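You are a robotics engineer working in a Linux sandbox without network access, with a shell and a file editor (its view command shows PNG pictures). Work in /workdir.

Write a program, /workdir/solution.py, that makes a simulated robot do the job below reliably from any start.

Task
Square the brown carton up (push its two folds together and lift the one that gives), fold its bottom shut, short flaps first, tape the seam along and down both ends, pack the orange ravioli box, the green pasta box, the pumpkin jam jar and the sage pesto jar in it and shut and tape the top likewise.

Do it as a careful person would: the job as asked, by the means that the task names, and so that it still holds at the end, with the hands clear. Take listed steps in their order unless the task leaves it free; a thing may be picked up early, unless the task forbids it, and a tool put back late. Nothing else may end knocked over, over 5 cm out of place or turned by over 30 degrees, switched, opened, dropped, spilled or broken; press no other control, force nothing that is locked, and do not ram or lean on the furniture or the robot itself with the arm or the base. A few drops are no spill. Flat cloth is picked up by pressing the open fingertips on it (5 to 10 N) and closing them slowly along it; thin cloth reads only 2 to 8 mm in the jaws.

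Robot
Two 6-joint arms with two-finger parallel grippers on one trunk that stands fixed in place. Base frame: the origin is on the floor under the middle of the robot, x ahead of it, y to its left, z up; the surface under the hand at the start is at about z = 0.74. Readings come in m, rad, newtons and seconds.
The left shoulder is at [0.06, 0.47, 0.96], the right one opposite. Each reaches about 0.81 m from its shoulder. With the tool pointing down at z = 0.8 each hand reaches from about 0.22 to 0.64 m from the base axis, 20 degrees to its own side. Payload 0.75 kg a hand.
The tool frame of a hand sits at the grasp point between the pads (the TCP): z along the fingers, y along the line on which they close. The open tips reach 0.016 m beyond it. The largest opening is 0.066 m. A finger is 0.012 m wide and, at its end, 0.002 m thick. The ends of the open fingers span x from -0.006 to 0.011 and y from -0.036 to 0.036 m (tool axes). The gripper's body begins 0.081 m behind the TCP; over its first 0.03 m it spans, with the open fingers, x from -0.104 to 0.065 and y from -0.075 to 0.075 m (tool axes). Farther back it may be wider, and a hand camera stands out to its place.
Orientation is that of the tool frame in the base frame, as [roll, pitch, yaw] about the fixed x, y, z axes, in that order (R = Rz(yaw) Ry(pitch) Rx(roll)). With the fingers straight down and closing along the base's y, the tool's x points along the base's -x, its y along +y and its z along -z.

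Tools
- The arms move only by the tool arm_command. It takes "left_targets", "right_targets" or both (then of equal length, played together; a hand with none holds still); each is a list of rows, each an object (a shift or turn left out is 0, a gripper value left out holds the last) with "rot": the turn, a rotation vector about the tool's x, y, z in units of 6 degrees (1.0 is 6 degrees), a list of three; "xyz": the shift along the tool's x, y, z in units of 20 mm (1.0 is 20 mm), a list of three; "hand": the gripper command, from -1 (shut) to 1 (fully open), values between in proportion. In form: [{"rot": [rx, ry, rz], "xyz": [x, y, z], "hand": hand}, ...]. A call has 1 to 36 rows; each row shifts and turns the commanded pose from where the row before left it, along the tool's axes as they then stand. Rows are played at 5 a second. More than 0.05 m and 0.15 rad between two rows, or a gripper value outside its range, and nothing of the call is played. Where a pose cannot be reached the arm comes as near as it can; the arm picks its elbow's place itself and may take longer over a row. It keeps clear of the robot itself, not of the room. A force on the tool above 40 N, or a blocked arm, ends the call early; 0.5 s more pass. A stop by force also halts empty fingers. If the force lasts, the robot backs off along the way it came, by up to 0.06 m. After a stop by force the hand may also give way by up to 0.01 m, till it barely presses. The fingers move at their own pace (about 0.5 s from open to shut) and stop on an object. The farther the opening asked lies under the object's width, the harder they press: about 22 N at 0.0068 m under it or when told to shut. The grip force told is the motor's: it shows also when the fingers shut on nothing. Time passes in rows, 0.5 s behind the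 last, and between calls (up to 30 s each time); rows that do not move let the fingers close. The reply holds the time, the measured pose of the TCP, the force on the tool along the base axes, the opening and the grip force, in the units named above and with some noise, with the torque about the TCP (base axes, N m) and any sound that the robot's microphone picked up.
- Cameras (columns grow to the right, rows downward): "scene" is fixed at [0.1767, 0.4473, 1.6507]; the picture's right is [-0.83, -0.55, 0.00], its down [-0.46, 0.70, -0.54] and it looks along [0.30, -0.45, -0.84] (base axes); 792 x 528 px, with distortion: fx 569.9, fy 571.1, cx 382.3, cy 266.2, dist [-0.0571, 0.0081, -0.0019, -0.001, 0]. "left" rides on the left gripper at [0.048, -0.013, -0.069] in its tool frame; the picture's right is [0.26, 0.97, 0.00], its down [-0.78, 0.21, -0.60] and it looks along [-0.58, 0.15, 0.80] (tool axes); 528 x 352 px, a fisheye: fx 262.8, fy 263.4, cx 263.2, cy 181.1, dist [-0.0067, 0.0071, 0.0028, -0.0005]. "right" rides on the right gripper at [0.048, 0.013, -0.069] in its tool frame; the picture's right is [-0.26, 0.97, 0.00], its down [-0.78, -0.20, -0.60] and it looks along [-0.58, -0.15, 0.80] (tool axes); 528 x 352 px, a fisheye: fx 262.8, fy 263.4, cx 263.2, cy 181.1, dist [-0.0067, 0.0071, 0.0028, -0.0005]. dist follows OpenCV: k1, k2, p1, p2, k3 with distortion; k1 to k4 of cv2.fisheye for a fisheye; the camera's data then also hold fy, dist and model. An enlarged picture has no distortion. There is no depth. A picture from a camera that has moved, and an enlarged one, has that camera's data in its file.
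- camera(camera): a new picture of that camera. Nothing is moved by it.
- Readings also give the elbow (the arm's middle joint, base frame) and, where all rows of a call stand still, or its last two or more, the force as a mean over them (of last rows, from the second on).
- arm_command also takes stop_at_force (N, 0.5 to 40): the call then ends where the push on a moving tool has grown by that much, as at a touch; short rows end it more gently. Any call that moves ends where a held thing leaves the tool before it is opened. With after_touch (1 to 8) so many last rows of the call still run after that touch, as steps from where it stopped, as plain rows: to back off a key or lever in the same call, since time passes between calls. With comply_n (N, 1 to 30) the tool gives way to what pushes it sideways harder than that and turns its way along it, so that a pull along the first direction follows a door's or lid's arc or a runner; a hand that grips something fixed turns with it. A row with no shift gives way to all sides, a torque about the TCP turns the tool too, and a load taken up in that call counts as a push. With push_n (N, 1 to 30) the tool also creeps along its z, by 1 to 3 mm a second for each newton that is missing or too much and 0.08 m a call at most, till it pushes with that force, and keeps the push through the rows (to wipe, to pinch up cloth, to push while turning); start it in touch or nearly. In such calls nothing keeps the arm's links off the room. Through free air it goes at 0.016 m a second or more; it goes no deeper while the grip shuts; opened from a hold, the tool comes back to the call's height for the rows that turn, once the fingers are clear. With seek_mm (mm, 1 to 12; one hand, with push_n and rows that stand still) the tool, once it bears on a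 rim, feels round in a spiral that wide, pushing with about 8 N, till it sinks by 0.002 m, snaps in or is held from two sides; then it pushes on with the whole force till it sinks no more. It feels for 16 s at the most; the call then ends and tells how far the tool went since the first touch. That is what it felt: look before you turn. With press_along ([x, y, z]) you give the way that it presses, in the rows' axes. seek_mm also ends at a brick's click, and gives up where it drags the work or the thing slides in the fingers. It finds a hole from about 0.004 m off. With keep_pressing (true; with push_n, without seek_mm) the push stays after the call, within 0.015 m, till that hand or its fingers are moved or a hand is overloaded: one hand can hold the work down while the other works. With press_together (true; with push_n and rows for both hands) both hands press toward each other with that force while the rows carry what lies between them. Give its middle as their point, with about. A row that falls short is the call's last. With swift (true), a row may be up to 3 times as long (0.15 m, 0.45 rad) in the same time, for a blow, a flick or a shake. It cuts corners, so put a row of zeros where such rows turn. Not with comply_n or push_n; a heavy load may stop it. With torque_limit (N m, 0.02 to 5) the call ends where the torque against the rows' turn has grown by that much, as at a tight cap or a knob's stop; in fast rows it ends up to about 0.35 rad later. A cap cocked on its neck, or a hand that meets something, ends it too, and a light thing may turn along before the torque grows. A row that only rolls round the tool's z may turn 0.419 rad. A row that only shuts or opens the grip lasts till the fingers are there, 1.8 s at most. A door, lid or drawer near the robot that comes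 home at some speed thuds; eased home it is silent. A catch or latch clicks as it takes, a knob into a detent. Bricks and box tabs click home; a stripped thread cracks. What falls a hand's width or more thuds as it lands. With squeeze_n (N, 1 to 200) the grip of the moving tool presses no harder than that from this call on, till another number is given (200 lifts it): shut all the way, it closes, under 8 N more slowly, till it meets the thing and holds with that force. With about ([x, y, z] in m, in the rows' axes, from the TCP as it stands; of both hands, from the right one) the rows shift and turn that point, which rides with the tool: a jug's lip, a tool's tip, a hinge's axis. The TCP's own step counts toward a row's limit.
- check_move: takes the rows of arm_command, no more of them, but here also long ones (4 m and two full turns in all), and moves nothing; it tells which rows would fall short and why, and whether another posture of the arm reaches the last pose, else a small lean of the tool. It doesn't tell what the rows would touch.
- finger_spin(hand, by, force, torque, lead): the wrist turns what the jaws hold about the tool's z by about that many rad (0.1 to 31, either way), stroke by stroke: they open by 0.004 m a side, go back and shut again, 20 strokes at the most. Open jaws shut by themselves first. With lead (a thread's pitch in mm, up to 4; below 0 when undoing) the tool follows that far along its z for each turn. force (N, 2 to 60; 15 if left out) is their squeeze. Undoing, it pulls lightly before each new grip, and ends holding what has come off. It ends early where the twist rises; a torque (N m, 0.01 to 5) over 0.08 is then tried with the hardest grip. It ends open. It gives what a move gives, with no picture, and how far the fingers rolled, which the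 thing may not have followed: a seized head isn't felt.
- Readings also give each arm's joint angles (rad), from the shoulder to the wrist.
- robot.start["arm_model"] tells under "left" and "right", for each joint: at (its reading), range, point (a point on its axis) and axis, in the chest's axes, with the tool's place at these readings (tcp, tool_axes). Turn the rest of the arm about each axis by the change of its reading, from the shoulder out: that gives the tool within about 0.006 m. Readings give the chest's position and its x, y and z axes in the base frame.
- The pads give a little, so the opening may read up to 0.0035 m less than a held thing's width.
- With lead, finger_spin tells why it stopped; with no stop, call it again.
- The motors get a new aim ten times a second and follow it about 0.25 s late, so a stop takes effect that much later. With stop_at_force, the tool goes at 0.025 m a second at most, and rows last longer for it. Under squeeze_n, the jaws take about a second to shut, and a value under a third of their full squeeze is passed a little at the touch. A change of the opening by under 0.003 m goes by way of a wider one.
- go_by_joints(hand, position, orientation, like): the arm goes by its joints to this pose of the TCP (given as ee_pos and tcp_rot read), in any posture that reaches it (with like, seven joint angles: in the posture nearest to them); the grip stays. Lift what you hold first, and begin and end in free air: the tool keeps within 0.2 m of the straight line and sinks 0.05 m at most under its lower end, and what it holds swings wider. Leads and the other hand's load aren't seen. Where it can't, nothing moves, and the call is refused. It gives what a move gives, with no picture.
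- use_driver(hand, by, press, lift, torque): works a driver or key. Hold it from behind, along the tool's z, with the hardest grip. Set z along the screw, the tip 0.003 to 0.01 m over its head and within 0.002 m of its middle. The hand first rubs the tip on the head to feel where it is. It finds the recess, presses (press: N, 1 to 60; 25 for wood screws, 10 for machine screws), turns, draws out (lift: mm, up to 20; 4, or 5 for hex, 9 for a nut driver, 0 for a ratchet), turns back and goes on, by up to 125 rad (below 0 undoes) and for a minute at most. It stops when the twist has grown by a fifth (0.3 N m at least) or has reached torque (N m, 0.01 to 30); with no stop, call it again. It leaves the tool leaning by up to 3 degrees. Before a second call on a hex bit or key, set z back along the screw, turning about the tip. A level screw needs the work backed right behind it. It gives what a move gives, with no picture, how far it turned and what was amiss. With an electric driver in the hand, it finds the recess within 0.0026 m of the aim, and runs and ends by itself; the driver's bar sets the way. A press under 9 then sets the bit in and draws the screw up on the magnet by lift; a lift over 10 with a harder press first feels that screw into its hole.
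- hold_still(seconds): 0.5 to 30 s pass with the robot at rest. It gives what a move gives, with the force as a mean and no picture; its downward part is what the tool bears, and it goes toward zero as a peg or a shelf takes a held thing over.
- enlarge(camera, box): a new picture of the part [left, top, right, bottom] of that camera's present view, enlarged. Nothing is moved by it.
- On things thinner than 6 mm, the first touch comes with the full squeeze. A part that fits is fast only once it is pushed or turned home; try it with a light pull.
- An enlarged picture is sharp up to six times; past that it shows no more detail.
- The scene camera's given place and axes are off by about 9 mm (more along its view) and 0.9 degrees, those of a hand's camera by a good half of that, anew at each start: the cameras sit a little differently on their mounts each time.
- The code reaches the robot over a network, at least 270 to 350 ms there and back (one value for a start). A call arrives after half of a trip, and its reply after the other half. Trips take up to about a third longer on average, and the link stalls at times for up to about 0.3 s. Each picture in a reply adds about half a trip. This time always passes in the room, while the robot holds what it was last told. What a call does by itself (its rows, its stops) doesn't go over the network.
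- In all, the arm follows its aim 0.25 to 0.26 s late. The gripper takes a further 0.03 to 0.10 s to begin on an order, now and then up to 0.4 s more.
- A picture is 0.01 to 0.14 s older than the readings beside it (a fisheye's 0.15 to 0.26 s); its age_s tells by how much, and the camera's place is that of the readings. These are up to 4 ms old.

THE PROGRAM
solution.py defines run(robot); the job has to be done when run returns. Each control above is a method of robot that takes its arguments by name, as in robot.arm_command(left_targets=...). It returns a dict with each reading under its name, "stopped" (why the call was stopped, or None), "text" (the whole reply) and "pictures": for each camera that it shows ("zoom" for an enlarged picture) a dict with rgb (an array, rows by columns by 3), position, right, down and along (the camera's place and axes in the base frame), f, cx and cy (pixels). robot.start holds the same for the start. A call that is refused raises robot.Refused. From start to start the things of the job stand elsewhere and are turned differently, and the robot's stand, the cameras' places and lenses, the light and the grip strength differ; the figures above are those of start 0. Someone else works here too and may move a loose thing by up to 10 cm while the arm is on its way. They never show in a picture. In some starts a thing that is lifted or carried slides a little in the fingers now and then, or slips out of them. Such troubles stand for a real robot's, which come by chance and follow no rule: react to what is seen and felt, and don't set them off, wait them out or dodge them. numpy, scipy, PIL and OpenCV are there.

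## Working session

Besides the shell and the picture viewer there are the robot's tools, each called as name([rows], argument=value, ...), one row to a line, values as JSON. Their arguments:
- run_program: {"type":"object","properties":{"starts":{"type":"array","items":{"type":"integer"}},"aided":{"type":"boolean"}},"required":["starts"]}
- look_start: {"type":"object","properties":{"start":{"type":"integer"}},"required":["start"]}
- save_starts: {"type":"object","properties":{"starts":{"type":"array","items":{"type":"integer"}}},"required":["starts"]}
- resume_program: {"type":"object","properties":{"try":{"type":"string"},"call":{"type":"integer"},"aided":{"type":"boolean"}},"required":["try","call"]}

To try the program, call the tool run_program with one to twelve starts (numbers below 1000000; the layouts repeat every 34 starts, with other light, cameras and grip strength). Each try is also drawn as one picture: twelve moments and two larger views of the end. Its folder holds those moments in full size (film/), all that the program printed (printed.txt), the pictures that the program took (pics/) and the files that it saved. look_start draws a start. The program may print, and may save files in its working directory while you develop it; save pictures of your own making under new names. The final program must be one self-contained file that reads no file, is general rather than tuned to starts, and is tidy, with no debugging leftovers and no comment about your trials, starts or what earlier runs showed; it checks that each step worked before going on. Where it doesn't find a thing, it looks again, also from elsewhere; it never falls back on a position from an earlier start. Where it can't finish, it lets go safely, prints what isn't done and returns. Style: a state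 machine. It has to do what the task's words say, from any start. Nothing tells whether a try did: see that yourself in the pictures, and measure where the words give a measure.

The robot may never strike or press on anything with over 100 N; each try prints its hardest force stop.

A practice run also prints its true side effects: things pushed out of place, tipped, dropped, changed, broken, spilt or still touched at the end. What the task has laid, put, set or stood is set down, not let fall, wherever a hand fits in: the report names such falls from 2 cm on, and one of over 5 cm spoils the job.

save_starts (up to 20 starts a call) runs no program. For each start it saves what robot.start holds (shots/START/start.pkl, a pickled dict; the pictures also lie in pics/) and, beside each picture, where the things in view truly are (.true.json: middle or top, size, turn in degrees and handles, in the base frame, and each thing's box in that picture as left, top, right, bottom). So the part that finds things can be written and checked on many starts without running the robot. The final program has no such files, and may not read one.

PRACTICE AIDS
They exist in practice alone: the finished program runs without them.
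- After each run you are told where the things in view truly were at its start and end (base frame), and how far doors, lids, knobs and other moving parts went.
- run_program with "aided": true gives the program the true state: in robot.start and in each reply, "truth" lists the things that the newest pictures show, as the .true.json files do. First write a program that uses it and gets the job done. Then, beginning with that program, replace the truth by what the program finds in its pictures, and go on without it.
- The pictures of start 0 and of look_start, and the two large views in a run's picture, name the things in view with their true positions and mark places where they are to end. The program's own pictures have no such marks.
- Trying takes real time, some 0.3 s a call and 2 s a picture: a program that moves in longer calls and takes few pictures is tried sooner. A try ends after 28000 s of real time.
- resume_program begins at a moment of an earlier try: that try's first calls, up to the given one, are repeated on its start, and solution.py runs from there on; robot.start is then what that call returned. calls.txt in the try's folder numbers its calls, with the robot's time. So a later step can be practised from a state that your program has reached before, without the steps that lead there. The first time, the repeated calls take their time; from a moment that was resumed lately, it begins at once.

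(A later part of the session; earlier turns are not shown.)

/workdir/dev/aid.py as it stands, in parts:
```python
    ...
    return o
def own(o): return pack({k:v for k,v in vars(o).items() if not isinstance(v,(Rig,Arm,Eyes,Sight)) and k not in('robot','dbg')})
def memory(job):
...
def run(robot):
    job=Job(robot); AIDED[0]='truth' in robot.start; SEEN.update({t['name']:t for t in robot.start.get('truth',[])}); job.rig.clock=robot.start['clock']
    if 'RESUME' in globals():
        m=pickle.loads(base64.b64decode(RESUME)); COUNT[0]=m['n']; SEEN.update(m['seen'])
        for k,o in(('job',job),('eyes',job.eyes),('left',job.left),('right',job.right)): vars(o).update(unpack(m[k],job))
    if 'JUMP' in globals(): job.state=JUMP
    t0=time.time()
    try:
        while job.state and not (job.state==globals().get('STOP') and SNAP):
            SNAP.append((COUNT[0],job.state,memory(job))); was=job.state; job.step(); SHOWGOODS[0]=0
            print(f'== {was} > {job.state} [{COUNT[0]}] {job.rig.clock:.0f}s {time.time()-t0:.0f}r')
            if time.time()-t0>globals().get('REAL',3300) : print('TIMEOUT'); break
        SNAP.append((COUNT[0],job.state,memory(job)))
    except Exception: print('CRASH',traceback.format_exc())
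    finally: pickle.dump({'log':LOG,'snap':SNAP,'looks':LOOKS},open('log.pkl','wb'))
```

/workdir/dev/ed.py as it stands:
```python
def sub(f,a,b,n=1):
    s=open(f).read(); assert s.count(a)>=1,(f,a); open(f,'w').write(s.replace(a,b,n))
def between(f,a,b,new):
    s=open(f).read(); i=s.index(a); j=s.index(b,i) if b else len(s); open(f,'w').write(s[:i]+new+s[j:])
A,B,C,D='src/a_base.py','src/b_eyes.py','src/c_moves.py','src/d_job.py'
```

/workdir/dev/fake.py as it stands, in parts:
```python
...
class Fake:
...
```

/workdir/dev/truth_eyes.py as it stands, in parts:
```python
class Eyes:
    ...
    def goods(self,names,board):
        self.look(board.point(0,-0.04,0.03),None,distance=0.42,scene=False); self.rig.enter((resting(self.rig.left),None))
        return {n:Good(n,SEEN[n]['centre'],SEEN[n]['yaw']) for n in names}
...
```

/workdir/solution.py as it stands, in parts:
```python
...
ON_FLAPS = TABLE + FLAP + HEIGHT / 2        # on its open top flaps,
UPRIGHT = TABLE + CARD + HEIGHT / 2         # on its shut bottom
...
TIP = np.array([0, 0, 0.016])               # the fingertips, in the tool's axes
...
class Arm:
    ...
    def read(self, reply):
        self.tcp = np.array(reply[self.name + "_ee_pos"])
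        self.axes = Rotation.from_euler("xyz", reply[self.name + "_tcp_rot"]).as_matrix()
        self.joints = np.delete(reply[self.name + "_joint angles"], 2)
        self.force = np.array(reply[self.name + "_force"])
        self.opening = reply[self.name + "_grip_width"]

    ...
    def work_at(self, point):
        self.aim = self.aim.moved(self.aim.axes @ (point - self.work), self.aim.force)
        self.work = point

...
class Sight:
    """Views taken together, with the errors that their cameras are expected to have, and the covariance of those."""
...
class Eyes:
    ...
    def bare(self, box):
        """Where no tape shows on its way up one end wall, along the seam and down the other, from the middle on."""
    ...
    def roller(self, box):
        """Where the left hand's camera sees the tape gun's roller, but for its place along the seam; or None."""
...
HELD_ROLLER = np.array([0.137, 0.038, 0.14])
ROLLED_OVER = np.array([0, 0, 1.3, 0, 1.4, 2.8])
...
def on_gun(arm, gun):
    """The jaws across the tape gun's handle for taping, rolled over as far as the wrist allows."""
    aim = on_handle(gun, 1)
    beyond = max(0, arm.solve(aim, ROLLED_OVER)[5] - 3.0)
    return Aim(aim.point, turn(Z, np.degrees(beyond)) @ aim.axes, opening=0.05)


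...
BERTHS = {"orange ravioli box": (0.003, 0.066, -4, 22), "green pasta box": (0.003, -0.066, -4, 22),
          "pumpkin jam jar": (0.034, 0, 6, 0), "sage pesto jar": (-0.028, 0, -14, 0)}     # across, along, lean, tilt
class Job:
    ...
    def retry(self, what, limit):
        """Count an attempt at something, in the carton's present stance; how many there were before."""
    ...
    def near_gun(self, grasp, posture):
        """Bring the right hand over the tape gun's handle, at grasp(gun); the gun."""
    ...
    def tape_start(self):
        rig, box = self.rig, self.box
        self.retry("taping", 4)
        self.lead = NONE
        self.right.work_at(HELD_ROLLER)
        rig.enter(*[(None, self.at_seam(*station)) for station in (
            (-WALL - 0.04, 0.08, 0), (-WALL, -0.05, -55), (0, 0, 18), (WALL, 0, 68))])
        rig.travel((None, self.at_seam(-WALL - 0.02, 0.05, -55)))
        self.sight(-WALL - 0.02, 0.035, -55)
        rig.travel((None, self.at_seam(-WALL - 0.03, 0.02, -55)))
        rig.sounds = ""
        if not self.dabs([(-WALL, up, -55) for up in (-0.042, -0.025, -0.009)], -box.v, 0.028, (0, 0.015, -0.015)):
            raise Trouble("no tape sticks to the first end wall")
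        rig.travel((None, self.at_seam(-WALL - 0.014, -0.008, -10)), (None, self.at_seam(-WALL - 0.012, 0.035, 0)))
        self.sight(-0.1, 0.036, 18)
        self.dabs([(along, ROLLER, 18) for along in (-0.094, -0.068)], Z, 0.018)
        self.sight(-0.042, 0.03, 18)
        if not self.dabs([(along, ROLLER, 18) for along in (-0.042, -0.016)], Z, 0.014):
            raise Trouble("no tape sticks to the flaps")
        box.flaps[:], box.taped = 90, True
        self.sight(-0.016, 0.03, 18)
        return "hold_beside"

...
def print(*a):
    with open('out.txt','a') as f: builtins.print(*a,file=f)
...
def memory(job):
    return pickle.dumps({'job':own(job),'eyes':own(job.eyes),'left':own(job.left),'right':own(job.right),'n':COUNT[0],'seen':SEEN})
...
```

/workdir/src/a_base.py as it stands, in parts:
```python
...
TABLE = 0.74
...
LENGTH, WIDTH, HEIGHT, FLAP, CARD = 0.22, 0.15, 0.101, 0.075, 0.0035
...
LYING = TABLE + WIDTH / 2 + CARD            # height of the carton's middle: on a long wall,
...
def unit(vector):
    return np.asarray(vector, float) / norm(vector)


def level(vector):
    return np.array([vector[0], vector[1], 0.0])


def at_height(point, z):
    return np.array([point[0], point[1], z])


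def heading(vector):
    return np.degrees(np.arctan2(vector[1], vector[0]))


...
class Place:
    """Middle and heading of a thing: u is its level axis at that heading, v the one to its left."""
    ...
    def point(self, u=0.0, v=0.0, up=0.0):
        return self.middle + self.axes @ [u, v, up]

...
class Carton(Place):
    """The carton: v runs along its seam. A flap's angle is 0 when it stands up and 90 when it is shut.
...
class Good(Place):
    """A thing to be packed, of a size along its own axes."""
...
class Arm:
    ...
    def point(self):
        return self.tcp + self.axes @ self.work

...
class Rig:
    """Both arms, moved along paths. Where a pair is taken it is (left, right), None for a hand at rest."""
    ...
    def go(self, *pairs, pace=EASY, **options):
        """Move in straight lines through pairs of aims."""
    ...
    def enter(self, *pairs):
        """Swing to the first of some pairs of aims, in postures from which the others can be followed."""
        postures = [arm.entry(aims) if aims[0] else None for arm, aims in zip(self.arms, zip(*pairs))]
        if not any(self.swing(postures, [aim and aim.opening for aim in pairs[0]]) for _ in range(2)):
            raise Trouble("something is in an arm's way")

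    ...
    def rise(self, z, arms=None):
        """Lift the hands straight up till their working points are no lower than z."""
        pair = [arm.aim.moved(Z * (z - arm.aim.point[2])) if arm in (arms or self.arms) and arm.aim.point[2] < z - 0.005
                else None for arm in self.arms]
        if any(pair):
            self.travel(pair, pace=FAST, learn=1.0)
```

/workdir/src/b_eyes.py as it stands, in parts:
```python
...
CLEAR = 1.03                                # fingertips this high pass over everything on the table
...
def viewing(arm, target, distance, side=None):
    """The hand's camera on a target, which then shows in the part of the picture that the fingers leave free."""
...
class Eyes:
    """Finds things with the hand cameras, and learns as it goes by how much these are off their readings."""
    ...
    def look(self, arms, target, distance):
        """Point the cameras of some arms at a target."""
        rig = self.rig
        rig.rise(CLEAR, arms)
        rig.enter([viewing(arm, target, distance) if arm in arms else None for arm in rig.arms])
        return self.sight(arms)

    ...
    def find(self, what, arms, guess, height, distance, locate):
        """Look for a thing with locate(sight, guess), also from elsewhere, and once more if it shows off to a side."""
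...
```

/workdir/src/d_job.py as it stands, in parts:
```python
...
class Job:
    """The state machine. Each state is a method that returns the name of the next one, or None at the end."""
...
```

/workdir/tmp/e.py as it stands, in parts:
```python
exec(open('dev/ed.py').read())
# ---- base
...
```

```bash
cd /workdir; cat > dev/fake_eyes.py <<'EOF'
Job.note=lambda *a:None
import sys
class _S: views=[]
Eyes.sight=lambda self,arms,slack=1:_S(); Eyes.close_look=lambda self,arm:_S()
Eyes.calibrate=lambda self:[self.look(self.rig.arms,np.array([x,y,TABLE]),0.52) for x,y in ((0.5,-0.05),(0.48,-0.3),(0.38,-0.18))]
def _board(self,names):
    t=FAKE.T.get('gift board',{'centre':[.5,.22,0],'yaw':0}); b=Place(at_height(t['centre'],TABLE),t['yaw'])
    return self.find('b',[self.rig.left],Place([0.44,0.2,TABLE],0),TABLE,0.48,lambda s,a:b),{n:Good(n,FAKE.T[n]['centre'],FAKE.T[n]['yaw']) for n in names}
def _carton(self,gs,arms=None,turns=0):
    g=gs[0]
    if sys._getframe(1).f_code.co_name=='survey':
        t=FAKE.T['brown carton left wall']; b=FAKE.T['brown carton back wall']; v=unit(level(np.array(t['centre'])-b['centre'])); g=Carton(Place(np.array(t['centre'])-0.11*v,heading(v)-90),LYING,2)
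    return self.find('c',arms or self.rig.arms,gs[0],*((TABLE,0.52) if g.corner<40 else (g.stance+0.02,0.42)),lambda s,a:g)
Eyes.board=_board; Eyes.carton=_carton
Rig.bear=lambda self,pair,*a:self.go(pair)
def _gun(self,s,g,t):
    g=FAKE.T.get('red tape gun',{'centre':[0.45,-0.48,0.769],'yaw':12}); return Place(g['centre'],g['yaw'])
Eyes.gun_in=_gun; Eyes.roller=lambda self,b:self.rig.right.point; Eyes.good_in=lambda self,s,g,t,o:g; _S.merit=lambda *a:0
_n=[0]
def _bare(self,box):
    self.rig.rise(CLEAR); self.rig.enter([viewing(arm, box.point(0, 0.06 * arm.side, HEIGHT / 2), 0.37, arm.side * Y) for arm in self.rig.arms]); _n[0]+=1
    return [0.1,0.127] if _n[0]==1 else []
Eyes.bare=_bare; Job.check_gun=lambda s:None
_h=Job.holds
EOF
python3 dev/fake.py 3 14 2>&1 | cut -c1-200; tail -5 tmp/out.txt
```

```text
FAKE 3 done 15 s 9 calls _pickle.PicklingError: Can't pickle <class '_S'>: attribute 
FAKE 14 done 15 s 9 calls _pickle.PicklingError: Can't pickle <class '_S'>: attribute 
  File "solution.py", line 2150, in memory
    return pickle.dumps({'job':own(job),'eyes':own(job.eyes),'left':own(job.left),'right':own(job.right),'n':COUNT[0],'seen':SEEN})
           ~~~~~~~~~~~~^^^^^^^^^^^^^^^^^^^^^^^^^^^^^^^^^^^^^^^^^^^^^^^^^^^^^^^^^^^^^^^^^^^^^^^^^^^^^^^^^^^^^^^^^^^^^^^^^^^^^^^^^^^^
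_pickle.PicklingError: Can't pickle <class '_S'>: attribute lookup _S on builtins failed
```

```bash
cd /workdir; sed -i "s/k not in('robot','dbg')/k not in('robot','dbg','last')/" dev/aid.py; ./mk; rm -f tmp/out.txt; python3 dev/fake.py 3 14 2>&1 | cut -c1-200; grep "==\|CRASH\|Error\|: " tmp/out.txt | cut -c1-60 | head -70 | tr '\n' ';'
```

```text
FAKE 3 left flip 1078 [ 0.84  0.5   1.86 -1.07 -0.63  2.3 ]
FAKE 3 left flip 1088 [ 0.23 -0.48  2.01 -0.    1.61  0.23]
FAKE 3 done 3067 s 1938 calls == report > None [1949] 3067s 16r
FAKE 14 left flip 1070 [ 0.84  0.5   1.86 -1.07 -0.63  2.3 ]
FAKE 14 left flip 1080 [ 0.23 -0.48  2.01 -0.    1.61  0.23]
FAKE 14 done 3051 s 1929 calls == report > None [1940] 3051s 16r
== survey > draw_near [9] 15s 0r;== draw_near > square_up [18] 32s 1r;== square_up > review [45] 180s 1r;== review > stand_up [47] 186s 1r;== stand_up > review [57] 207s 1r;== review > line_up [59] 211s 1r;== line_up > fold_short_flap [77] 249s 2r;== fold_short_flap > fold_short_flap [90] 278s 2r;== fold_short_flap > fold_short_flap [103] 309s 2r;== fold_short_flap > fold_far_flap [103] 309s 2r;== fold_far_flap > fold_near_flap [122] 338s 2r;== fold_near_flap > hold_flaps [132] 352s 2r;== hold_flaps > fetch_gun [143] 371s 2r;== fetch_gun > tape_start [153] 394s 2r;== tape_start > hold_beside [431] 762s 3r;== hold_beside > tape_end [435] 770s 4r;== tape_end > cut [751] 1179s 5r;== cut > return_gun [752] 1182s 5r;== return_gun > review [763] 1210s 5r;== review > line_up [766] 1222s 5r;== line_up > hold_seam [766] 1222s 5r;== hold_seam > fetch_gun [770] 1229s 5r;== fetch_gun > tape_start [780] 1253s 5r;== tape_start > hold_beside [792] 1278s 5r;== hold_beside > tape_end [796] 1287s 5r;== tape_end > cut [1058] 1627s 6r;== cut > return_gun [1059] 1630s 6r;== return_gun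 > review [1070] 1658s 6r;== review > turn_over [1073] 1670s 6r;== turn_over > review [1097] 1739s 7r;== review > spread_flap [1098] 1742s 7r;== spread_flap > review [1109] 1766s 7r;== review > next_good [1111] 1771s 7r;== next_good > bring_near [1112] 1773s 7r;== bring_near > next_good [1126] 1799s 8r;== next_good > pack [1128] 1803s 8r;== pack > review [1143] 1836s 8r;== review > next_good [1145] 1842s 9r;== next_good > bring_near [1146] 1844s 9r;== bring_near > next_good [1160] 1871s 10r;== next_good > pack [1162] 1875s 10r;== pack > review [1177] 1908s 10r;== review > next_good [1179] 1914s 10r;== next_good > bring_near [1180] 1917s 10r;== bring_near > next_good [1194] 1945s 11r;== next_good > pack [1196] 1949s 11r;== pack > review [1211] 1981s 11r;== review > next_good [1213] 1986s 12r;== next_good > bring_near [1214] 1990s 12r;== bring_near > next_good [1228] 2017s 13r;== next_good > pack [1230] 2021s 13r;== pack > review [1245] 2054s 13r;== review > line_up [1247] 2059s 13r;== line_up > fold_short_flap [1257] 2082s 13r;== fold_short_flap > fold_short_flap [1270] 2112s 14r;== fold_short_flap > fold_short_flap [1283] 2145s 14r;== fold_short_flap > fold_far_flap [1283] 2145s 14r;== fold_far_flap > fold_near_flap [1302] 2176s 14r;== fold_near_flap > hold_flaps [1311] 2189s 14r;== hold_flaps > fetch_gun [1322] 2209s 14r;== fetch_gun > tape_start [1332] 2231s 14r;== tape_start > hold_beside [1612] 2602s 15r;== hold_beside > tape_end [1616] 2611s 15r;== tape_end > cut [1932] 3019s 16r;== cut > return_gun [1933] 3022s 16r;== return_gun > review [1945] 3052s 16r;== review > finish [1948] 3064s 16r;== finish > report [1949] 3067s 16r;== report > None [1949] 3067s 16r;== survey > draw_near [9] 15s 0r;
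```

```bash
cd /workdir; python3 - <<'EOF'
exec(open('dev/ed.py').read())
sub(D,'''        self.retry("taping", 4)
''','''        again = self.retry("taping", 4)
''')
sub(D,'''0.028, (0, 0.015, -0.015)):
            raise''','''0.028, (0, 0.015, -0.015)) and not again:
            raise''')
EOF
./mk; cat > tmp/smoke.py <<'EOF'
import re,time
exec(open('/workdir/dev/fake.py').read().split('os.chdir("/workdir/tmp")')[0]); os.chdir('/workdir/tmp')
F=Fake('3'); G={}; exec(open('/workdir/solution.py').read(),G); G['print']=print; globals().update({k:v for k,v in G.items() if k not in('print','pickle')})
G['ELSEWHERE'][1:]=[]
Sight.shows=lambda *a:True
job=Job(F); job.rig.clock=0; E=job.eyes
def t(name,f):
    t0=time.time()
    try: r=f()
    except Trouble as e: r=None; print('trouble',e)
    print(name,round(time.time()-t0,1)); return r
t('survey',job.survey)
box=Carton(Place([0.36,-0.15,0],43),ON_FLAPS); job.box=box; job.suspects=[Carton(box,LYING,70)]
t('carton',job.find_carton); box=Carton(box,UPRIGHT,90,[90]*4,True); job.box=box
t('bare',lambda:E.bare(box)); job.right.work_at(HELD_ROLLER); t('roller',lambda:E.roller(box)); job.right.work_at(TIP)
t('gun',lambda:job.near_gun(lambda g:on_gun(job.right,g),ROLLED_OVER))
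job.slipped={'orange ravioli box'}; job.goods={n:Good(n,[0.4,0.1+0.05*k,0.76],0) for k,n in enumerate(BERTHS)}
t('next',job.next_good); t('near',job.bring_near); job.good=job.goods['sage pesto jar']; t('pack',job.pack); t('recover',job.recover); t('report',job.report)
job.home=Place([0.42,-0.5,0.769],0); job.gun=None; t('str',job.straighten_gun); memory(job)
EOF
python3 tmp/smoke.py 2>&1 | cut -c1-160 | grep -v "^   \["
```

```text
survey 1.2
carton 1.9
bare 0.2
roller 0.2
trouble the tape gun is not where it was seen
gun 0.7
next 0.4
near 0.1
FAKE 3  right reach 0.592 [404. 112. 993.]
pack 0.2
recover 0.0
Not done: the orange ravioli box is not packed; the green pasta box is not packed; the pumpkin jam jar is not packed; the sage pesto jar is not packed
report 0.0
str 0.4
```

```bash
cd /workdir; sed -i "s/'REAL',3300/'REAL',3000/" dev/aid.py; ./mk -w tape_start,tape_end,pack,fold_far_flap,hold_flaps
```

```text
(no output)
```

run_program(starts=[38,40,41,42,44,46,47,49,50,51,52,53], aided=true)

```text
start 38: the program ran to its end; ended at 1617 s after 881 calls; force stops 22, the hardest at 60 N; side effects: pc gun was pushed out of place; picture: runs/061_start38/film.png
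truly, at the start (base frame, m): brown carton middle [0.47, -0.127, 0.742], turned -105.0 degrees; orange ravioli box middle [0.471, 0.219, 0.768], turned 102.0 degrees; brown carton inside top [0.427, -0.115, 0.818], turned -105.0 degrees; green pasta box middle [0.564, 0.238, 0.768], turned 102.0 degrees; pumpkin jam jar middle [0.677, 0.212, 0.772], turned 102.0 degrees; sage pesto jar middle [0.657, 0.307, 0.772], turned 102.0 degrees; gift board middle [0.574, 0.24, 0.744], turned 102.0 degrees; brown carton left bottom flap middle [0.397, -0.071, 0.748], turned to 0.0 degrees (shut 90.0, open 0.0); brown carton front bottom flap middle [0.384, -0.103, 0.742], turned to 0.0 degrees (shut 90.0, open 0.0); brown carton back bottom flap middle [0.345, -0.248, 0.751], turned to 0.0 degrees (shut 90.0, open 0.0); brown carton left wall middle [0.479, -0.093, 0.748], turned to 2.0 degrees (shut 90.0, open 0.0); brown carton right bottom flap middle [0.339, -0.283, 0.744], turned to -0.0 degrees (shut 90.0, open 0.0); brown carton back wall middle [0.431, -0.271, 0.751], turned to 178.0 degrees (shut 90.0, open 0.0); brown carton left top flap middle [0.561, -0.115, 0.748], turned to 0.0 degrees (shut 90.0, open 0.0); brown carton right wall middle [0.421, -0.305, 0.744], turned to 2.0 degrees (shut 90.0, open 0.0); brown carton front top flap middle [0.555, -0.15, 0.742], turned to 0.0 degrees (shut 90.0, open 0.0)
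truly, at the end (base frame, m): brown carton middle [0.291, -0.237, 0.866], turned -52.0 degrees; orange ravioli box middle [0.471, 0.219, 0.768], turned 102.0 degrees; brown carton inside top [0.352, -0.19, 0.911], turned -52.0 degrees; green pasta box middle [0.564, 0.238, 0.768], turned 102.0 degrees; pumpkin jam jar middle [0.677, 0.212, 0.772], turned 102.0 degrees; sage pesto jar middle [0.657, 0.307, 0.772], turned 102.0 degrees; brown carton front bottom flap middle [0.315, -0.218, 0.94], turned to 52.3 degrees (shut 90.0, open 0.0); brown carton right bottom flap middle [0.398, -0.248, 0.915], turned to 87.3 degrees (shut 90.0, open 0.0); brown carton right wall middle [0.421, -0.278, 0.866], turned to 89.7 degrees (shut 90.0, open 0.0); brown carton back bottom flap middle [0.389, -0.161, 0.94], turned to 52.3 degrees (shut 90.0, open 0.0); brown carton left bottom flap middle [0.307, -0.132, 0.915], turned to 87.3 degrees (shut 90.0, open 0.0); brown carton front top flap middle [0.292, -0.237, 0.778], turned to 0.7 degrees (shut 90.0, open 0.0); brown carton right top flap middle [0.421, -0.278, 0.782], turned to 0.1 degrees (shut 90.0, open 0.0); brown carton back wall middle [0.413, -0.143, 0.866], turned to 90.3 degrees (shut 90.0, open 0.0); brown carton left wall middle [0.283, -0.102, 0.866], turned to 89.7 degrees (shut 90.0, open 0.0); red tape gun middle [0.463, -0.515, 0.769], turned -35.0 degrees
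truly, parts that move: brown carton left bottom flap turns from 90 (shut) to 0 (open) degrees: 0 at the start, 0 to 131.3 on the way, 87.3 at the end; brown carton front bottom flap turns from 90 (shut) to 0 (open) degrees: 0 at the start, -2.1 to 90.3 on the way, 52.3 at the end; brown carton back bottom flap turns from 90 (shut) to 0 (open) degrees: 0 at the start, -9.7 to 90.7 on the way, 52.3 at the end; brown carton left wall turns from 90 (shut) to 0 (open) degrees: 2 at the start, 2 to 135 on the way, 89.7 at the end; brown carton right bottom flap turns from 90 (shut) to 0 (open) degrees: -0 at the start, -0 to 134 on the way, 87.3 at the end; brown carton back wall turns from 90 (shut) to 0 (open) degrees: 178 at the start, 45 to 178 on the way, 90.3 at the end; brown carton left top flap turns from 90 (shut) to 0 (open) degrees: 0 at the start, -0.3 to 0 on the way, -0.3 at the end; brown carton right wall turns from 90 (shut) to 0 (open) degrees: 2 at the start, 2 to 135 on the way, 89.7 at the end

start 40: the program ran to its end; ended at 758 s after 421 calls; force stops 0; side effects: none; picture: runs/061_start40/film.png
truly, at the start (base frame, m): brown carton middle [0.398, -0.121, 0.742], turned -104.0 degrees; orange ravioli box middle [0.371, 0.139, 0.768], turned 132.0 degrees; brown carton inside top [0.354, -0.111, 0.818], turned -104.0 degrees; green pasta box middle [0.442, 0.202, 0.768], turned 132.0 degrees; pumpkin jam jar middle [0.552, 0.237, 0.772], turned 132.0 degrees; sage pesto jar middle [0.488, 0.308, 0.772], turned 132.0 degrees; brown carton left bottom flap middle [0.323, -0.067, 0.748], turned to 0.0 degrees (shut 90.0, open 0.0); brown carton front bottom flap middle [0.311, -0.1, 0.742], turned to 0.0 degrees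 (shut 90.0, open 0.0); brown carton left wall middle [0.406, -0.087, 0.748], turned to 2.0 degrees (shut 90.0, open 0.0); gift board middle [0.449, 0.209, 0.744], turned 132.0 degrees; brown carton back bottom flap middle [0.276, -0.246, 0.751], turned to 0.0 degrees (shut 90.0, open 0.0); brown carton left top flap middle [0.489, -0.107, 0.748], turned to 0.0 degrees (shut 90.0, open 0.0); brown carton back wall middle [0.362, -0.267, 0.751], turned to 178.0 degrees (shut 90.0, open 0.0); brown carton front top flap middle [0.484, -0.142, 0.742], turned to 0.0 degrees (shut 90.0, open 0.0); brown carton back top flap middle [0.449, -0.288, 0.751], turned to 0.0 degrees (shut 90.0, open 0.0)
truly, at the end (base frame, m): brown carton middle [0.37, -0.106, 0.742], turned -80.0 degrees; orange ravioli box middle [0.37, 0.149, 0.768], turned 132.0 degrees; brown carton inside top [0.326, -0.114, 0.818], turned -80.0 degrees; green pasta box middle [0.442, 0.205, 0.768], turned 132.0 degrees; pumpkin jam jar middle [0.552, 0.239, 0.772], turned 132.0 degrees; sage pesto jar middle [0.489, 0.311, 0.772], turned 132.0 degrees; brown carton back bottom flap middle [0.31, -0.27, 0.751], turned to 0.1 degrees (shut 90.0, open 0.0); red tape gun middle [0.454, -0.527, 0.769], turned 26.0 degrees; brown carton back wall middle [0.397, -0.254, 0.751], turned to 178.0 degrees (shut 90.0, open 0.0); brown carton back top flap middle [0.485, -0.238, 0.751], turned to 0.1 degrees (shut 90.0, open 0.0); gift board middle [0.449, 0.212, 0.744], turned 132.0 degrees; brown carton front bottom flap middle [0.283, -0.122, 0.742], turned to 0.1 degrees (shut 90.0, open 0.0)
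truly, parts that move: brown carton left bottom flap turns from 90 (shut) to 0 (open) degrees: 0 at the start, 0 to 0 on the way, 0 at the end; brown carton front bottom flap turns from 90 (shut) to 0 (open) degrees: 0 at the start, 0 to 0.1 on the way, 0.1 at the end; brown carton left wall turns from 90 (shut) to 0 (open) degrees: 2 at the start, 2 to 2.1 on the way, 2 at the end; brown carton back bottom flap turns from 90 (shut) to 0 (open) degrees: 0 at the start, 0 to 0.1 on the way, 0.1 at the end; brown carton left top flap turns from 90 (shut) to 0 (open) degrees: 0 at the start, 0 to 0 on the way, 0 at the end; brown carton back wall turns from 90 (shut) to 0 (open) degrees: 178 at the start, 178 to 178 on the way, 178 at the end; brown carton front top flap turns from 90 (shut) to 0 (open) degrees: 0 at the start, 0 to 0.1 on the way, 0.1 at the end; brown carton back top flap turns from 90 (shut) to 0 (open) degrees: 0 at the start, 0 to 0.1 on the way, 0.1 at the end

start 41: the program ran to its end; ended at 1535 s after 888 calls; force stops 0; side effects: none; picture: runs/061_start41/film.png
truly, at the start (base frame, m): brown carton middle [0.425, -0.06, 0.742], turned -90.0 degrees; orange ravioli box middle [0.363, 0.263, 0.768], turned 76.0 degrees; brown carton inside top [0.38, -0.06, 0.818], turned -90.0 degrees; green pasta box middle [0.455, 0.239, 0.768], turned 76.0 degrees; pumpkin jam jar middle [0.545, 0.167, 0.772], turned 76.0 degrees; sage pesto jar middle [0.569, 0.26, 0.772], turned 76.0 degrees; brown carton left bottom flap middle [0.34, -0.025, 0.748], turned to 0.0 degrees (shut 90.0, open 0.0); brown carton front bottom flap middle [0.336, -0.06, 0.742], turned to 0.0 degrees (shut 90.0, open 0.0); brown carton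 left wall middle [0.425, -0.025, 0.748], turned to 2.0 degrees (shut 90.0, open 0.0); brown carton back bottom flap middle [0.336, -0.21, 0.751], turned to 0.0 degrees (shut 90.0, open 0.0); brown carton back wall middle [0.425, -0.21, 0.751], turned to 178.0 degrees (shut 90.0, open 0.0); brown carton right bottom flap middle [0.34, -0.245, 0.744], turned to -0.0 degrees (shut 90.0, open 0.0); brown carton left top flap middle [0.51, -0.025, 0.748], turned to 0.0 degrees (shut 90.0, open 0.0); brown carton front top flap middle [0.514, -0.06, 0.742], turned to 0.0 degrees (shut 90.0, open 0.0); brown carton right wall middle [0.425, -0.245, 0.744], turned to 2.0 degrees (shut 90.0, open 0.0); brown carton back top flap middle [0.514, -0.21, 0.751], turned to 0.0 degrees (shut 90.0, open 0.0)
truly, at the end (base frame, m): brown carton middle [0.464, -0.203, 0.792], turned -81.0 degrees; orange ravioli box middle [0.363, 0.263, 0.768], turned 76.0 degrees; green pasta box middle [0.455, 0.239, 0.768], turned 76.0 degrees; pumpkin jam jar middle [0.545, 0.167, 0.772], turned 76.0 degrees; sage pesto jar middle [0.569, 0.26, 0.772], turned 76.0 degrees; brown carton right top flap middle [0.409, -0.328, 0.879], turned to 0.0 degrees (shut 90.0, open 0.0); brown carton back top flap middle [0.316, -0.233, 0.885], turned to 0.5 degrees (shut 90.0, open 0.0); brown carton right wall middle [0.407, -0.329, 0.794], turned to 87.9 degrees (shut 90.0, open 0.0); brown carton back wall middle [0.313, -0.234, 0.796], turned to 92.1 degrees (shut 90.0, open 0.0); brown carton front top flap middle [0.466, -0.203, 0.881], turned to 0.7 degrees (shut 90.0, open 0.0); red tape gun middle [0.446, -0.453, 0.769], turned -3.0 degrees; brown carton right bottom flap middle [0.398, -0.292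, 0.748], turned to 89.9 degrees (shut 90.0, open 0.0); brown carton left top flap middle [0.372, -0.108, 0.879], turned to -0.0 degrees (shut 90.0, open 0.0); brown carton back bottom flap middle [0.35, -0.228, 0.744], turned to 88.5 degrees (shut 90.0, open 0.0); brown carton front bottom flap middle [0.425, -0.21, 0.743], turned to 90.2 degrees (shut 90.0, open 0.0); gift board middle [0.465, 0.237, 0.744], turned 76.0 degrees
truly, parts that move: brown carton left bottom flap turns from 90 (shut) to 0 (open) degrees: 0 at the start, 0 to 126.9 on the way, 89.9 at the end; brown carton front bottom flap turns from 90 (shut) to 0 (open) degrees: 0 at the start, -2.1 to 90.3 on the way, 90.2 at the end; brown carton left wall turns from 90 (shut) to 0 (open) degrees: 2 at the start, 2 to 135 on the way, 87.9 at the end; brown carton back bottom flap turns from 90 (shut) to 0 (open) degrees: 0 at the start, -8.8 to 90.7 on the way, 88.5 at the end; brown carton back wall turns from 90 (shut) to 0 (open) degrees: 178 at the start, 45 to 178 on the way, 92.1 at the end; brown carton right bottom flap turns from 90 (shut) to 0 (open) degrees: -0 at the start, -0 to 127.1 on the way, 89.9 at the end; brown carton left top flap turns from 90 (shut) to 0 (open) degrees: 0 at the start, 0 to 0 on the way, -0 at the end; brown carton front top flap turns from 90 (shut) to 0 (open) degrees: 0 at the start, -1.2 to 3 on the way, 0.7 at the end

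start 42: the program ran to its end; ended at 1487 s after 939 calls; force stops 0; side effects: pc carton back bottom is still touched; pc carton front bottom is still touched; pc gun is still touched; picture: runs/061_start42/film.png
truly, at the start (base frame, m): brown carton middle [0.476, -0.154, 0.742], turned -93.0 degrees; orange ravioli box middle [0.605, 0.077, 0.768], turned -165.0 degrees; brown carton inside top [0.431, -0.152, 0.818], turned -93.0 degrees; green pasta box middle [0.58, 0.169, 0.768], turned -165.0 degrees; pumpkin jam jar middle [0.6, 0.283, 0.772], turned -165.0 degrees; sage pesto jar middle [0.507, 0.258, 0.772], turned -165.0 degrees; brown carton front bottom flap middle [0.387, -0.15, 0.742], turned to 0.0 degrees (shut 90.0, open 0.0); brown carton left bottom flap middle [0.393, -0.115, 0.748], turned to 0.0 degrees (shut 90.0, open 0.0); brown carton left wall middle [0.478, -0.119, 0.748], turned to 2.0 degrees (shut 90.0, open 0.0); brown carton back bottom flap middle [0.38, -0.3, 0.751], turned to 0.0 degrees (shut 90.0, open 0.0); brown carton back wall middle [0.469, -0.304, 0.751], turned to 178.0 degrees (shut 90.0, open 0.0); brown carton left top flap middle [0.562, -0.123, 0.748], turned to 0.0 degrees (shut 90.0, open 0.0); brown carton front top flap middle [0.565, -0.158, 0.742], turned to 0.0 degrees (shut 90.0, open 0.0); brown carton back top flap middle [0.557, -0.308, 0.751], turned to 0.0 degrees (shut 90.0, open 0.0); red tape gun middle [0.532, -0.538, 0.769], turned -14.0 degrees
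truly, at the end (base frame, m): brown carton middle [0.342, -0.195, 0.867], turned -54.0 degrees; orange ravioli box middle [0.605, 0.077, 0.768], turned -165.0 degrees; brown carton inside top [0.403, -0.149, 0.912], turned -54.0 degrees; green pasta box middle [0.58, 0.169, 0.768], turned -165.0 degrees; pumpkin jam jar middle [0.6, 0.283, 0.772], turned -165.0 degrees; sage pesto jar middle [0.507, 0.258, 0.772], turned -165.0 degrees; brown carton left bottom flap middle [0.361, -0.093, 0.913], turned to 90.0 degrees (shut 90.0, open 0.0); brown carton left wall middle [0.341, -0.061, 0.866], turned to 87.4 degrees (shut 90.0, open 0.0); red tape gun middle [0.4, -0.176, 1.097], turned -24.0 degrees; brown carton front bottom flap middle [0.372, -0.172, 0.918], turned to 90.3 degrees (shut 90.0, open 0.0); brown carton back bottom flap middle [0.439, -0.132, 0.919], turned to 90.3 degrees (shut 90.0, open 0.0); brown carton back wall middle [0.47, -0.11, 0.868], turned to 92.6 degrees (shut 90.0, open 0.0); brown carton left top flap middle [0.343, -0.063, 0.781], turned to 0.5 degrees (shut 90.0, open 0.0); brown carton right bottom flap middle [0.45, -0.211, 0.916], turned to 90.0 degrees (shut 90.0, open 0.0); brown carton front top flap middle [0.344, -0.195, 0.778], turned to 0.4 degrees (shut 90.0, open 0.0); brown carton back top flap middle [0.471, -0.111, 0.78], turned to 1.0 degrees (shut 90.0, open 0.0)
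truly, parts that move: brown carton front bottom flap turns from 90 (shut) to 0 (open) degrees: 0 at the start, -2.6 to 90.3 on the way, 90.3 at the end; brown carton left bottom flap turns from 90 (shut) to 0 (open) degrees: 0 at the start, 0 to 121.5 on the way, 90 at the end; brown carton left wall turns from 90 (shut) to 0 (open) degrees: 2 at the start, 2 to 135 on the way, 87.4 at the end; brown carton back bottom flap turns from 90 (shut) to 0 (open) degrees: 0 at the start, -11.1 to 90.4 on the way, 90.3 at the end; brown carton back wall turns from 90 (shut) to 0 (open) degrees: 178 at the start, 45 to 178 on the way, 92.6 at the end; brown carton left top flap turns from 90 (shut) to 0 (open) degrees: 0 at the start, 0 to 1.4 on the way, 0.5 at the end; brown carton front top flap turns from 90 (shut) to 0 (open) degrees: 0 at the start, -1.5 to 7.5 on the way, 0.4 at the end; brown carton back top flap turns from 90 (shut) to 0 (open) degrees: 0 at the start, -1 to 6.9 on the way, 1 at the end

start 44: the program ran to its end; ended at 860 s after 439 calls; force stops 0; side effects: none; picture: runs/061_start44/film.png
truly, at the start (base frame, m): brown carton middle [0.323, -0.17, 0.742], turned -104.0 degrees; orange ravioli box middle [0.345, 0.051, 0.768], turned 154.0 degrees; brown carton inside top [0.279, -0.159, 0.818], turned -104.0 degrees; green pasta box middle [0.387, 0.136, 0.768], turned 154.0 degrees; pumpkin jam jar middle [0.476, 0.21, 0.772], turned 154.0 degrees; sage pesto jar middle [0.39, 0.252, 0.772], turned 154.0 degrees; gift board middle [0.391, 0.145, 0.744], turned 154.0 degrees; brown carton left top flap middle [0.413, -0.157, 0.748], turned to 0.0 degrees (shut 90.0, open 0.0); brown carton front top flap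 middle [0.409, -0.192, 0.742], turned to 0.0 degrees (shut 90.0, open 0.0); brown carton left wall middle [0.331, -0.136, 0.748], turned to 2.0 degrees (shut 90.0, open 0.0); brown carton back top flap middle [0.373, -0.337, 0.751], turned to 0.0 degrees (shut 90.0, open 0.0); brown carton back wall middle [0.286, -0.316, 0.751], turned to 178.0 degrees (shut 90.0, open 0.0); brown carton left bottom flap middle [0.249, -0.116, 0.748], turned to 0.0 degrees (shut 90.0, open 0.0); brown carton front bottom flap middle [0.236, -0.149, 0.742], turned to 0.0 degrees (shut 90.0, open 0.0); brown carton right top flap middle [0.36, -0.37, 0.744], turned to -0.0 degrees (shut 90.0, open 0.0); brown carton right wall middle [0.278, -0.35, 0.744], turned to 2.0 degrees (shut 90.0, open 0.0)
truly, at the end (base frame, m): brown carton middle [0.336, -0.172, 0.742], turned -83.0 degrees; orange ravioli box middle [0.346, 0.076, 0.768], turned 157.0 degrees; brown carton inside top [0.292, -0.177, 0.818], turned -83.0 degrees; green pasta box middle [0.388, 0.145, 0.768], turned 154.0 degrees; pumpkin jam jar middle [0.476, 0.219, 0.772], turned 154.0 degrees; sage pesto jar middle [0.39, 0.26, 0.772], turned 154.0 degrees; brown carton right bottom flap middle [0.274, -0.365, 0.745], turned to 0.0 degrees (shut 90.0, open 0.0); brown carton back bottom flap middle [0.266, -0.331, 0.753], turned to 0.0 degrees (shut 90.0, open 0.0); brown carton right wall middle [0.358, -0.355, 0.745], turned to 2.8 degrees (shut 90.0, open 0.0); brown carton back wall middle [0.354, -0.32, 0.753], turned to 177.2 degrees (shut 90.0, open 0.0); red tape gun middle [0.414, -0.561, 0.769], turned -7.0 degrees; brown carton right top flap middle [0.442, -0.345, 0.745], turned to 0.0 degrees (shut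 90.0, open 0.0); brown carton back top flap middle [0.442, -0.31, 0.753], turned to 0.0 degrees (shut 90.0, open 0.0); brown carton front bottom flap middle [0.248, -0.182, 0.742], turned to 0.1 degrees (shut 90.0, open 0.0); brown carton left bottom flap middle [0.248, -0.147, 0.749], turned to 0.0 degrees (shut 90.0, open 0.0); brown carton left wall middle [0.332, -0.137, 0.749], turned to 2.8 degrees (shut 90.0, open 0.0)
truly, parts that move: brown carton left top flap turns from 90 (shut) to 0 (open) degrees: 0 at the start, 0 to 0.6 on the way, 0.1 at the end; brown carton front top flap turns from 90 (shut) to 0 (open) degrees: 0 at the start, 0 to 0.1 on the way, 0.1 at the end; brown carton left wall turns from 90 (shut) to 0 (open) degrees: 2 at the start, 2 to 26.6 on the way, 2.8 at the end; brown carton back top flap turns from 90 (shut) to 0 (open) degrees: 0 at the start, 0 to 0 on the way, 0 at the end; brown carton back wall turns from 90 (shut) to 0 (open) degrees: 178 at the start, 153.4 to 178 on the way, 177.2 at the end; brown carton left bottom flap turns from 90 (shut) to 0 (open) degrees: 0 at the start, 0 to 0 on the way, 0 at the end; brown carton front bottom flap turns from 90 (shut) to 0 (open) degrees: 0 at the start, 0 to 0.1 on the way, 0.1 at the end; brown carton right top flap turns from 90 (shut) to 0 (open) degrees: -0 at the start, -0 to -0 on the way, 0 at the end

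start 46: the program ran to its end; ended at 1528 s after 848 calls; force stops 0; side effects: none; picture: runs/061_start46/film.png
truly, at the start (base frame, m): brown carton middle [0.326, -0.1, 0.742], turned -82.0 degrees; orange ravioli box middle [0.292, 0.242, 0.768], turned 80.0 degrees; brown carton inside top [0.282, -0.106, 0.818], turned -82.0 degrees; green pasta box middle [0.386, 0.225, 0.768], turned 80.0 degrees; pumpkin jam jar middle [0.481, 0.16, 0.772], turned 80.0 degrees; sage pesto jar middle [0.498, 0.254, 0.772], turned 80.0 degrees; brown carton left wall middle [0.321, -0.065, 0.748], turned to 2.0 degrees (shut 90.0, open 0.0); brown carton left top flap middle [0.405, -0.053, 0.748], turned to 0.0 degrees (shut 90.0, open 0.0); brown carton front top flap middle [0.414, -0.088, 0.742], turned to 0.0 degrees (shut 90.0, open 0.0); brown carton left bottom flap middle [0.237, -0.077, 0.748], turned to 0.0 degrees (shut 90.0, open 0.0); brown carton front bottom flap middle [0.238, -0.113, 0.742], turned to 0.0 degrees (shut 90.0, open 0.0); brown carton back wall middle [0.347, -0.249, 0.751], turned to 178.0 degrees (shut 90.0, open 0.0); brown carton back top flap middle [0.435, -0.236, 0.751], turned to 0.0 degrees (shut 90.0, open 0.0); gift board middle [0.396, 0.224, 0.744], turned 80.0 degrees; brown carton back bottom flap middle [0.259, -0.261, 0.751], turned to 0.0 degrees (shut 90.0, open 0.0); brown carton right wall middle [0.352, -0.284, 0.744], turned to 2.0 degrees (shut 90.0, open 0.0)
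truly, at the end (base frame, m): brown carton middle [0.467, -0.194, 0.792], turned -76.0 degrees; orange ravioli box middle [0.38, -0.138, 0.768], turned 11.0 degrees; green pasta box middle [0.405, -0.281, 0.768], turned 10.0 degrees; pumpkin jam jar middle [0.339, 0.01, 0.764], turned -10.0 degrees; sage pesto jar middle [0.498, 0.254, 0.772], turned 80.0 degrees; brown carton left wall middle [0.366, -0.107, 0.793], turned to 87.5 degrees (shut 90.0, open 0.0); brown carton left top flap middle [0.367, -0.106, 0.878], turned to 0.0 degrees (shut 90.0, open 0.0); brown carton left bottom flap middle [0.376, -0.143, 0.746], turned to 89.8 degrees (shut 90.0, open 0.0); gift board middle [0.396, 0.224, 0.744], turned 80.0 degrees; brown carton front bottom flap middle [0.429, -0.203, 0.742], turned to 90.1 degrees (shut 90.0, open 0.0); brown carton back wall middle [0.319, -0.236, 0.794], turned to 92.5 degrees (shut 90.0, open 0.0); brown carton back bottom flap middle [0.355, -0.227, 0.743], turned to 89.2 degrees (shut 90.0, open 0.0); brown carton back top flap middle [0.319, -0.236, 0.883], turned to -1.2 degrees (shut 90.0, open 0.0); brown carton front top flap middle [0.499, -0.186, 0.863], turned to -57.8 degrees (shut 90.0, open 0.0); brown carton right top flap middle [0.42, -0.324, 0.878], turned to -0.0 degrees (shut 90.0, open 0.0); brown carton right bottom flap middle [0.408, -0.287, 0.746], turned to 89.8 degrees (shut 90.0, open 0.0)
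truly, parts that move: brown carton left wall turns from 90 (shut) to 0 (open) degrees: 2 at the start, 2 to 135 on the way, 87.5 at the end; brown carton left top flap turns from 90 (shut) to 0 (open) degrees: 0 at the start, 0 to 0 on the way, 0 at the end; brown carton front top flap turns from 90 (shut) to 0 (open) degrees: 0 at the start, -99.8 to 4.1 on the way, -57.8 at the end; brown carton left bottom flap turns from 90 (shut) to 0 (open) degrees: 0 at the start, 0 to 126.7 on the way, 89.8 at the end; brown carton front bottom flap turns from 90 (shut) to 0 (open) degrees: 0 at the start, -11.9 to 90.3 on the way, 90.1 at the end; brown carton back wall turns from 90 (shut) to 0 (open) degrees: 178 at the start, 45 to 178 on the way, 92.5 at the end; brown carton back top flap turns from 90 (shut) to 0 (open) degrees: 0 at the start, -2.1 to 3.1 on the way, -1.2 at the end; brown carton back bottom flap turns from 90 (shut) to 0 (open) degrees: 0 at the start, -11.2 to 90.5 on the way, 89.2 at the end

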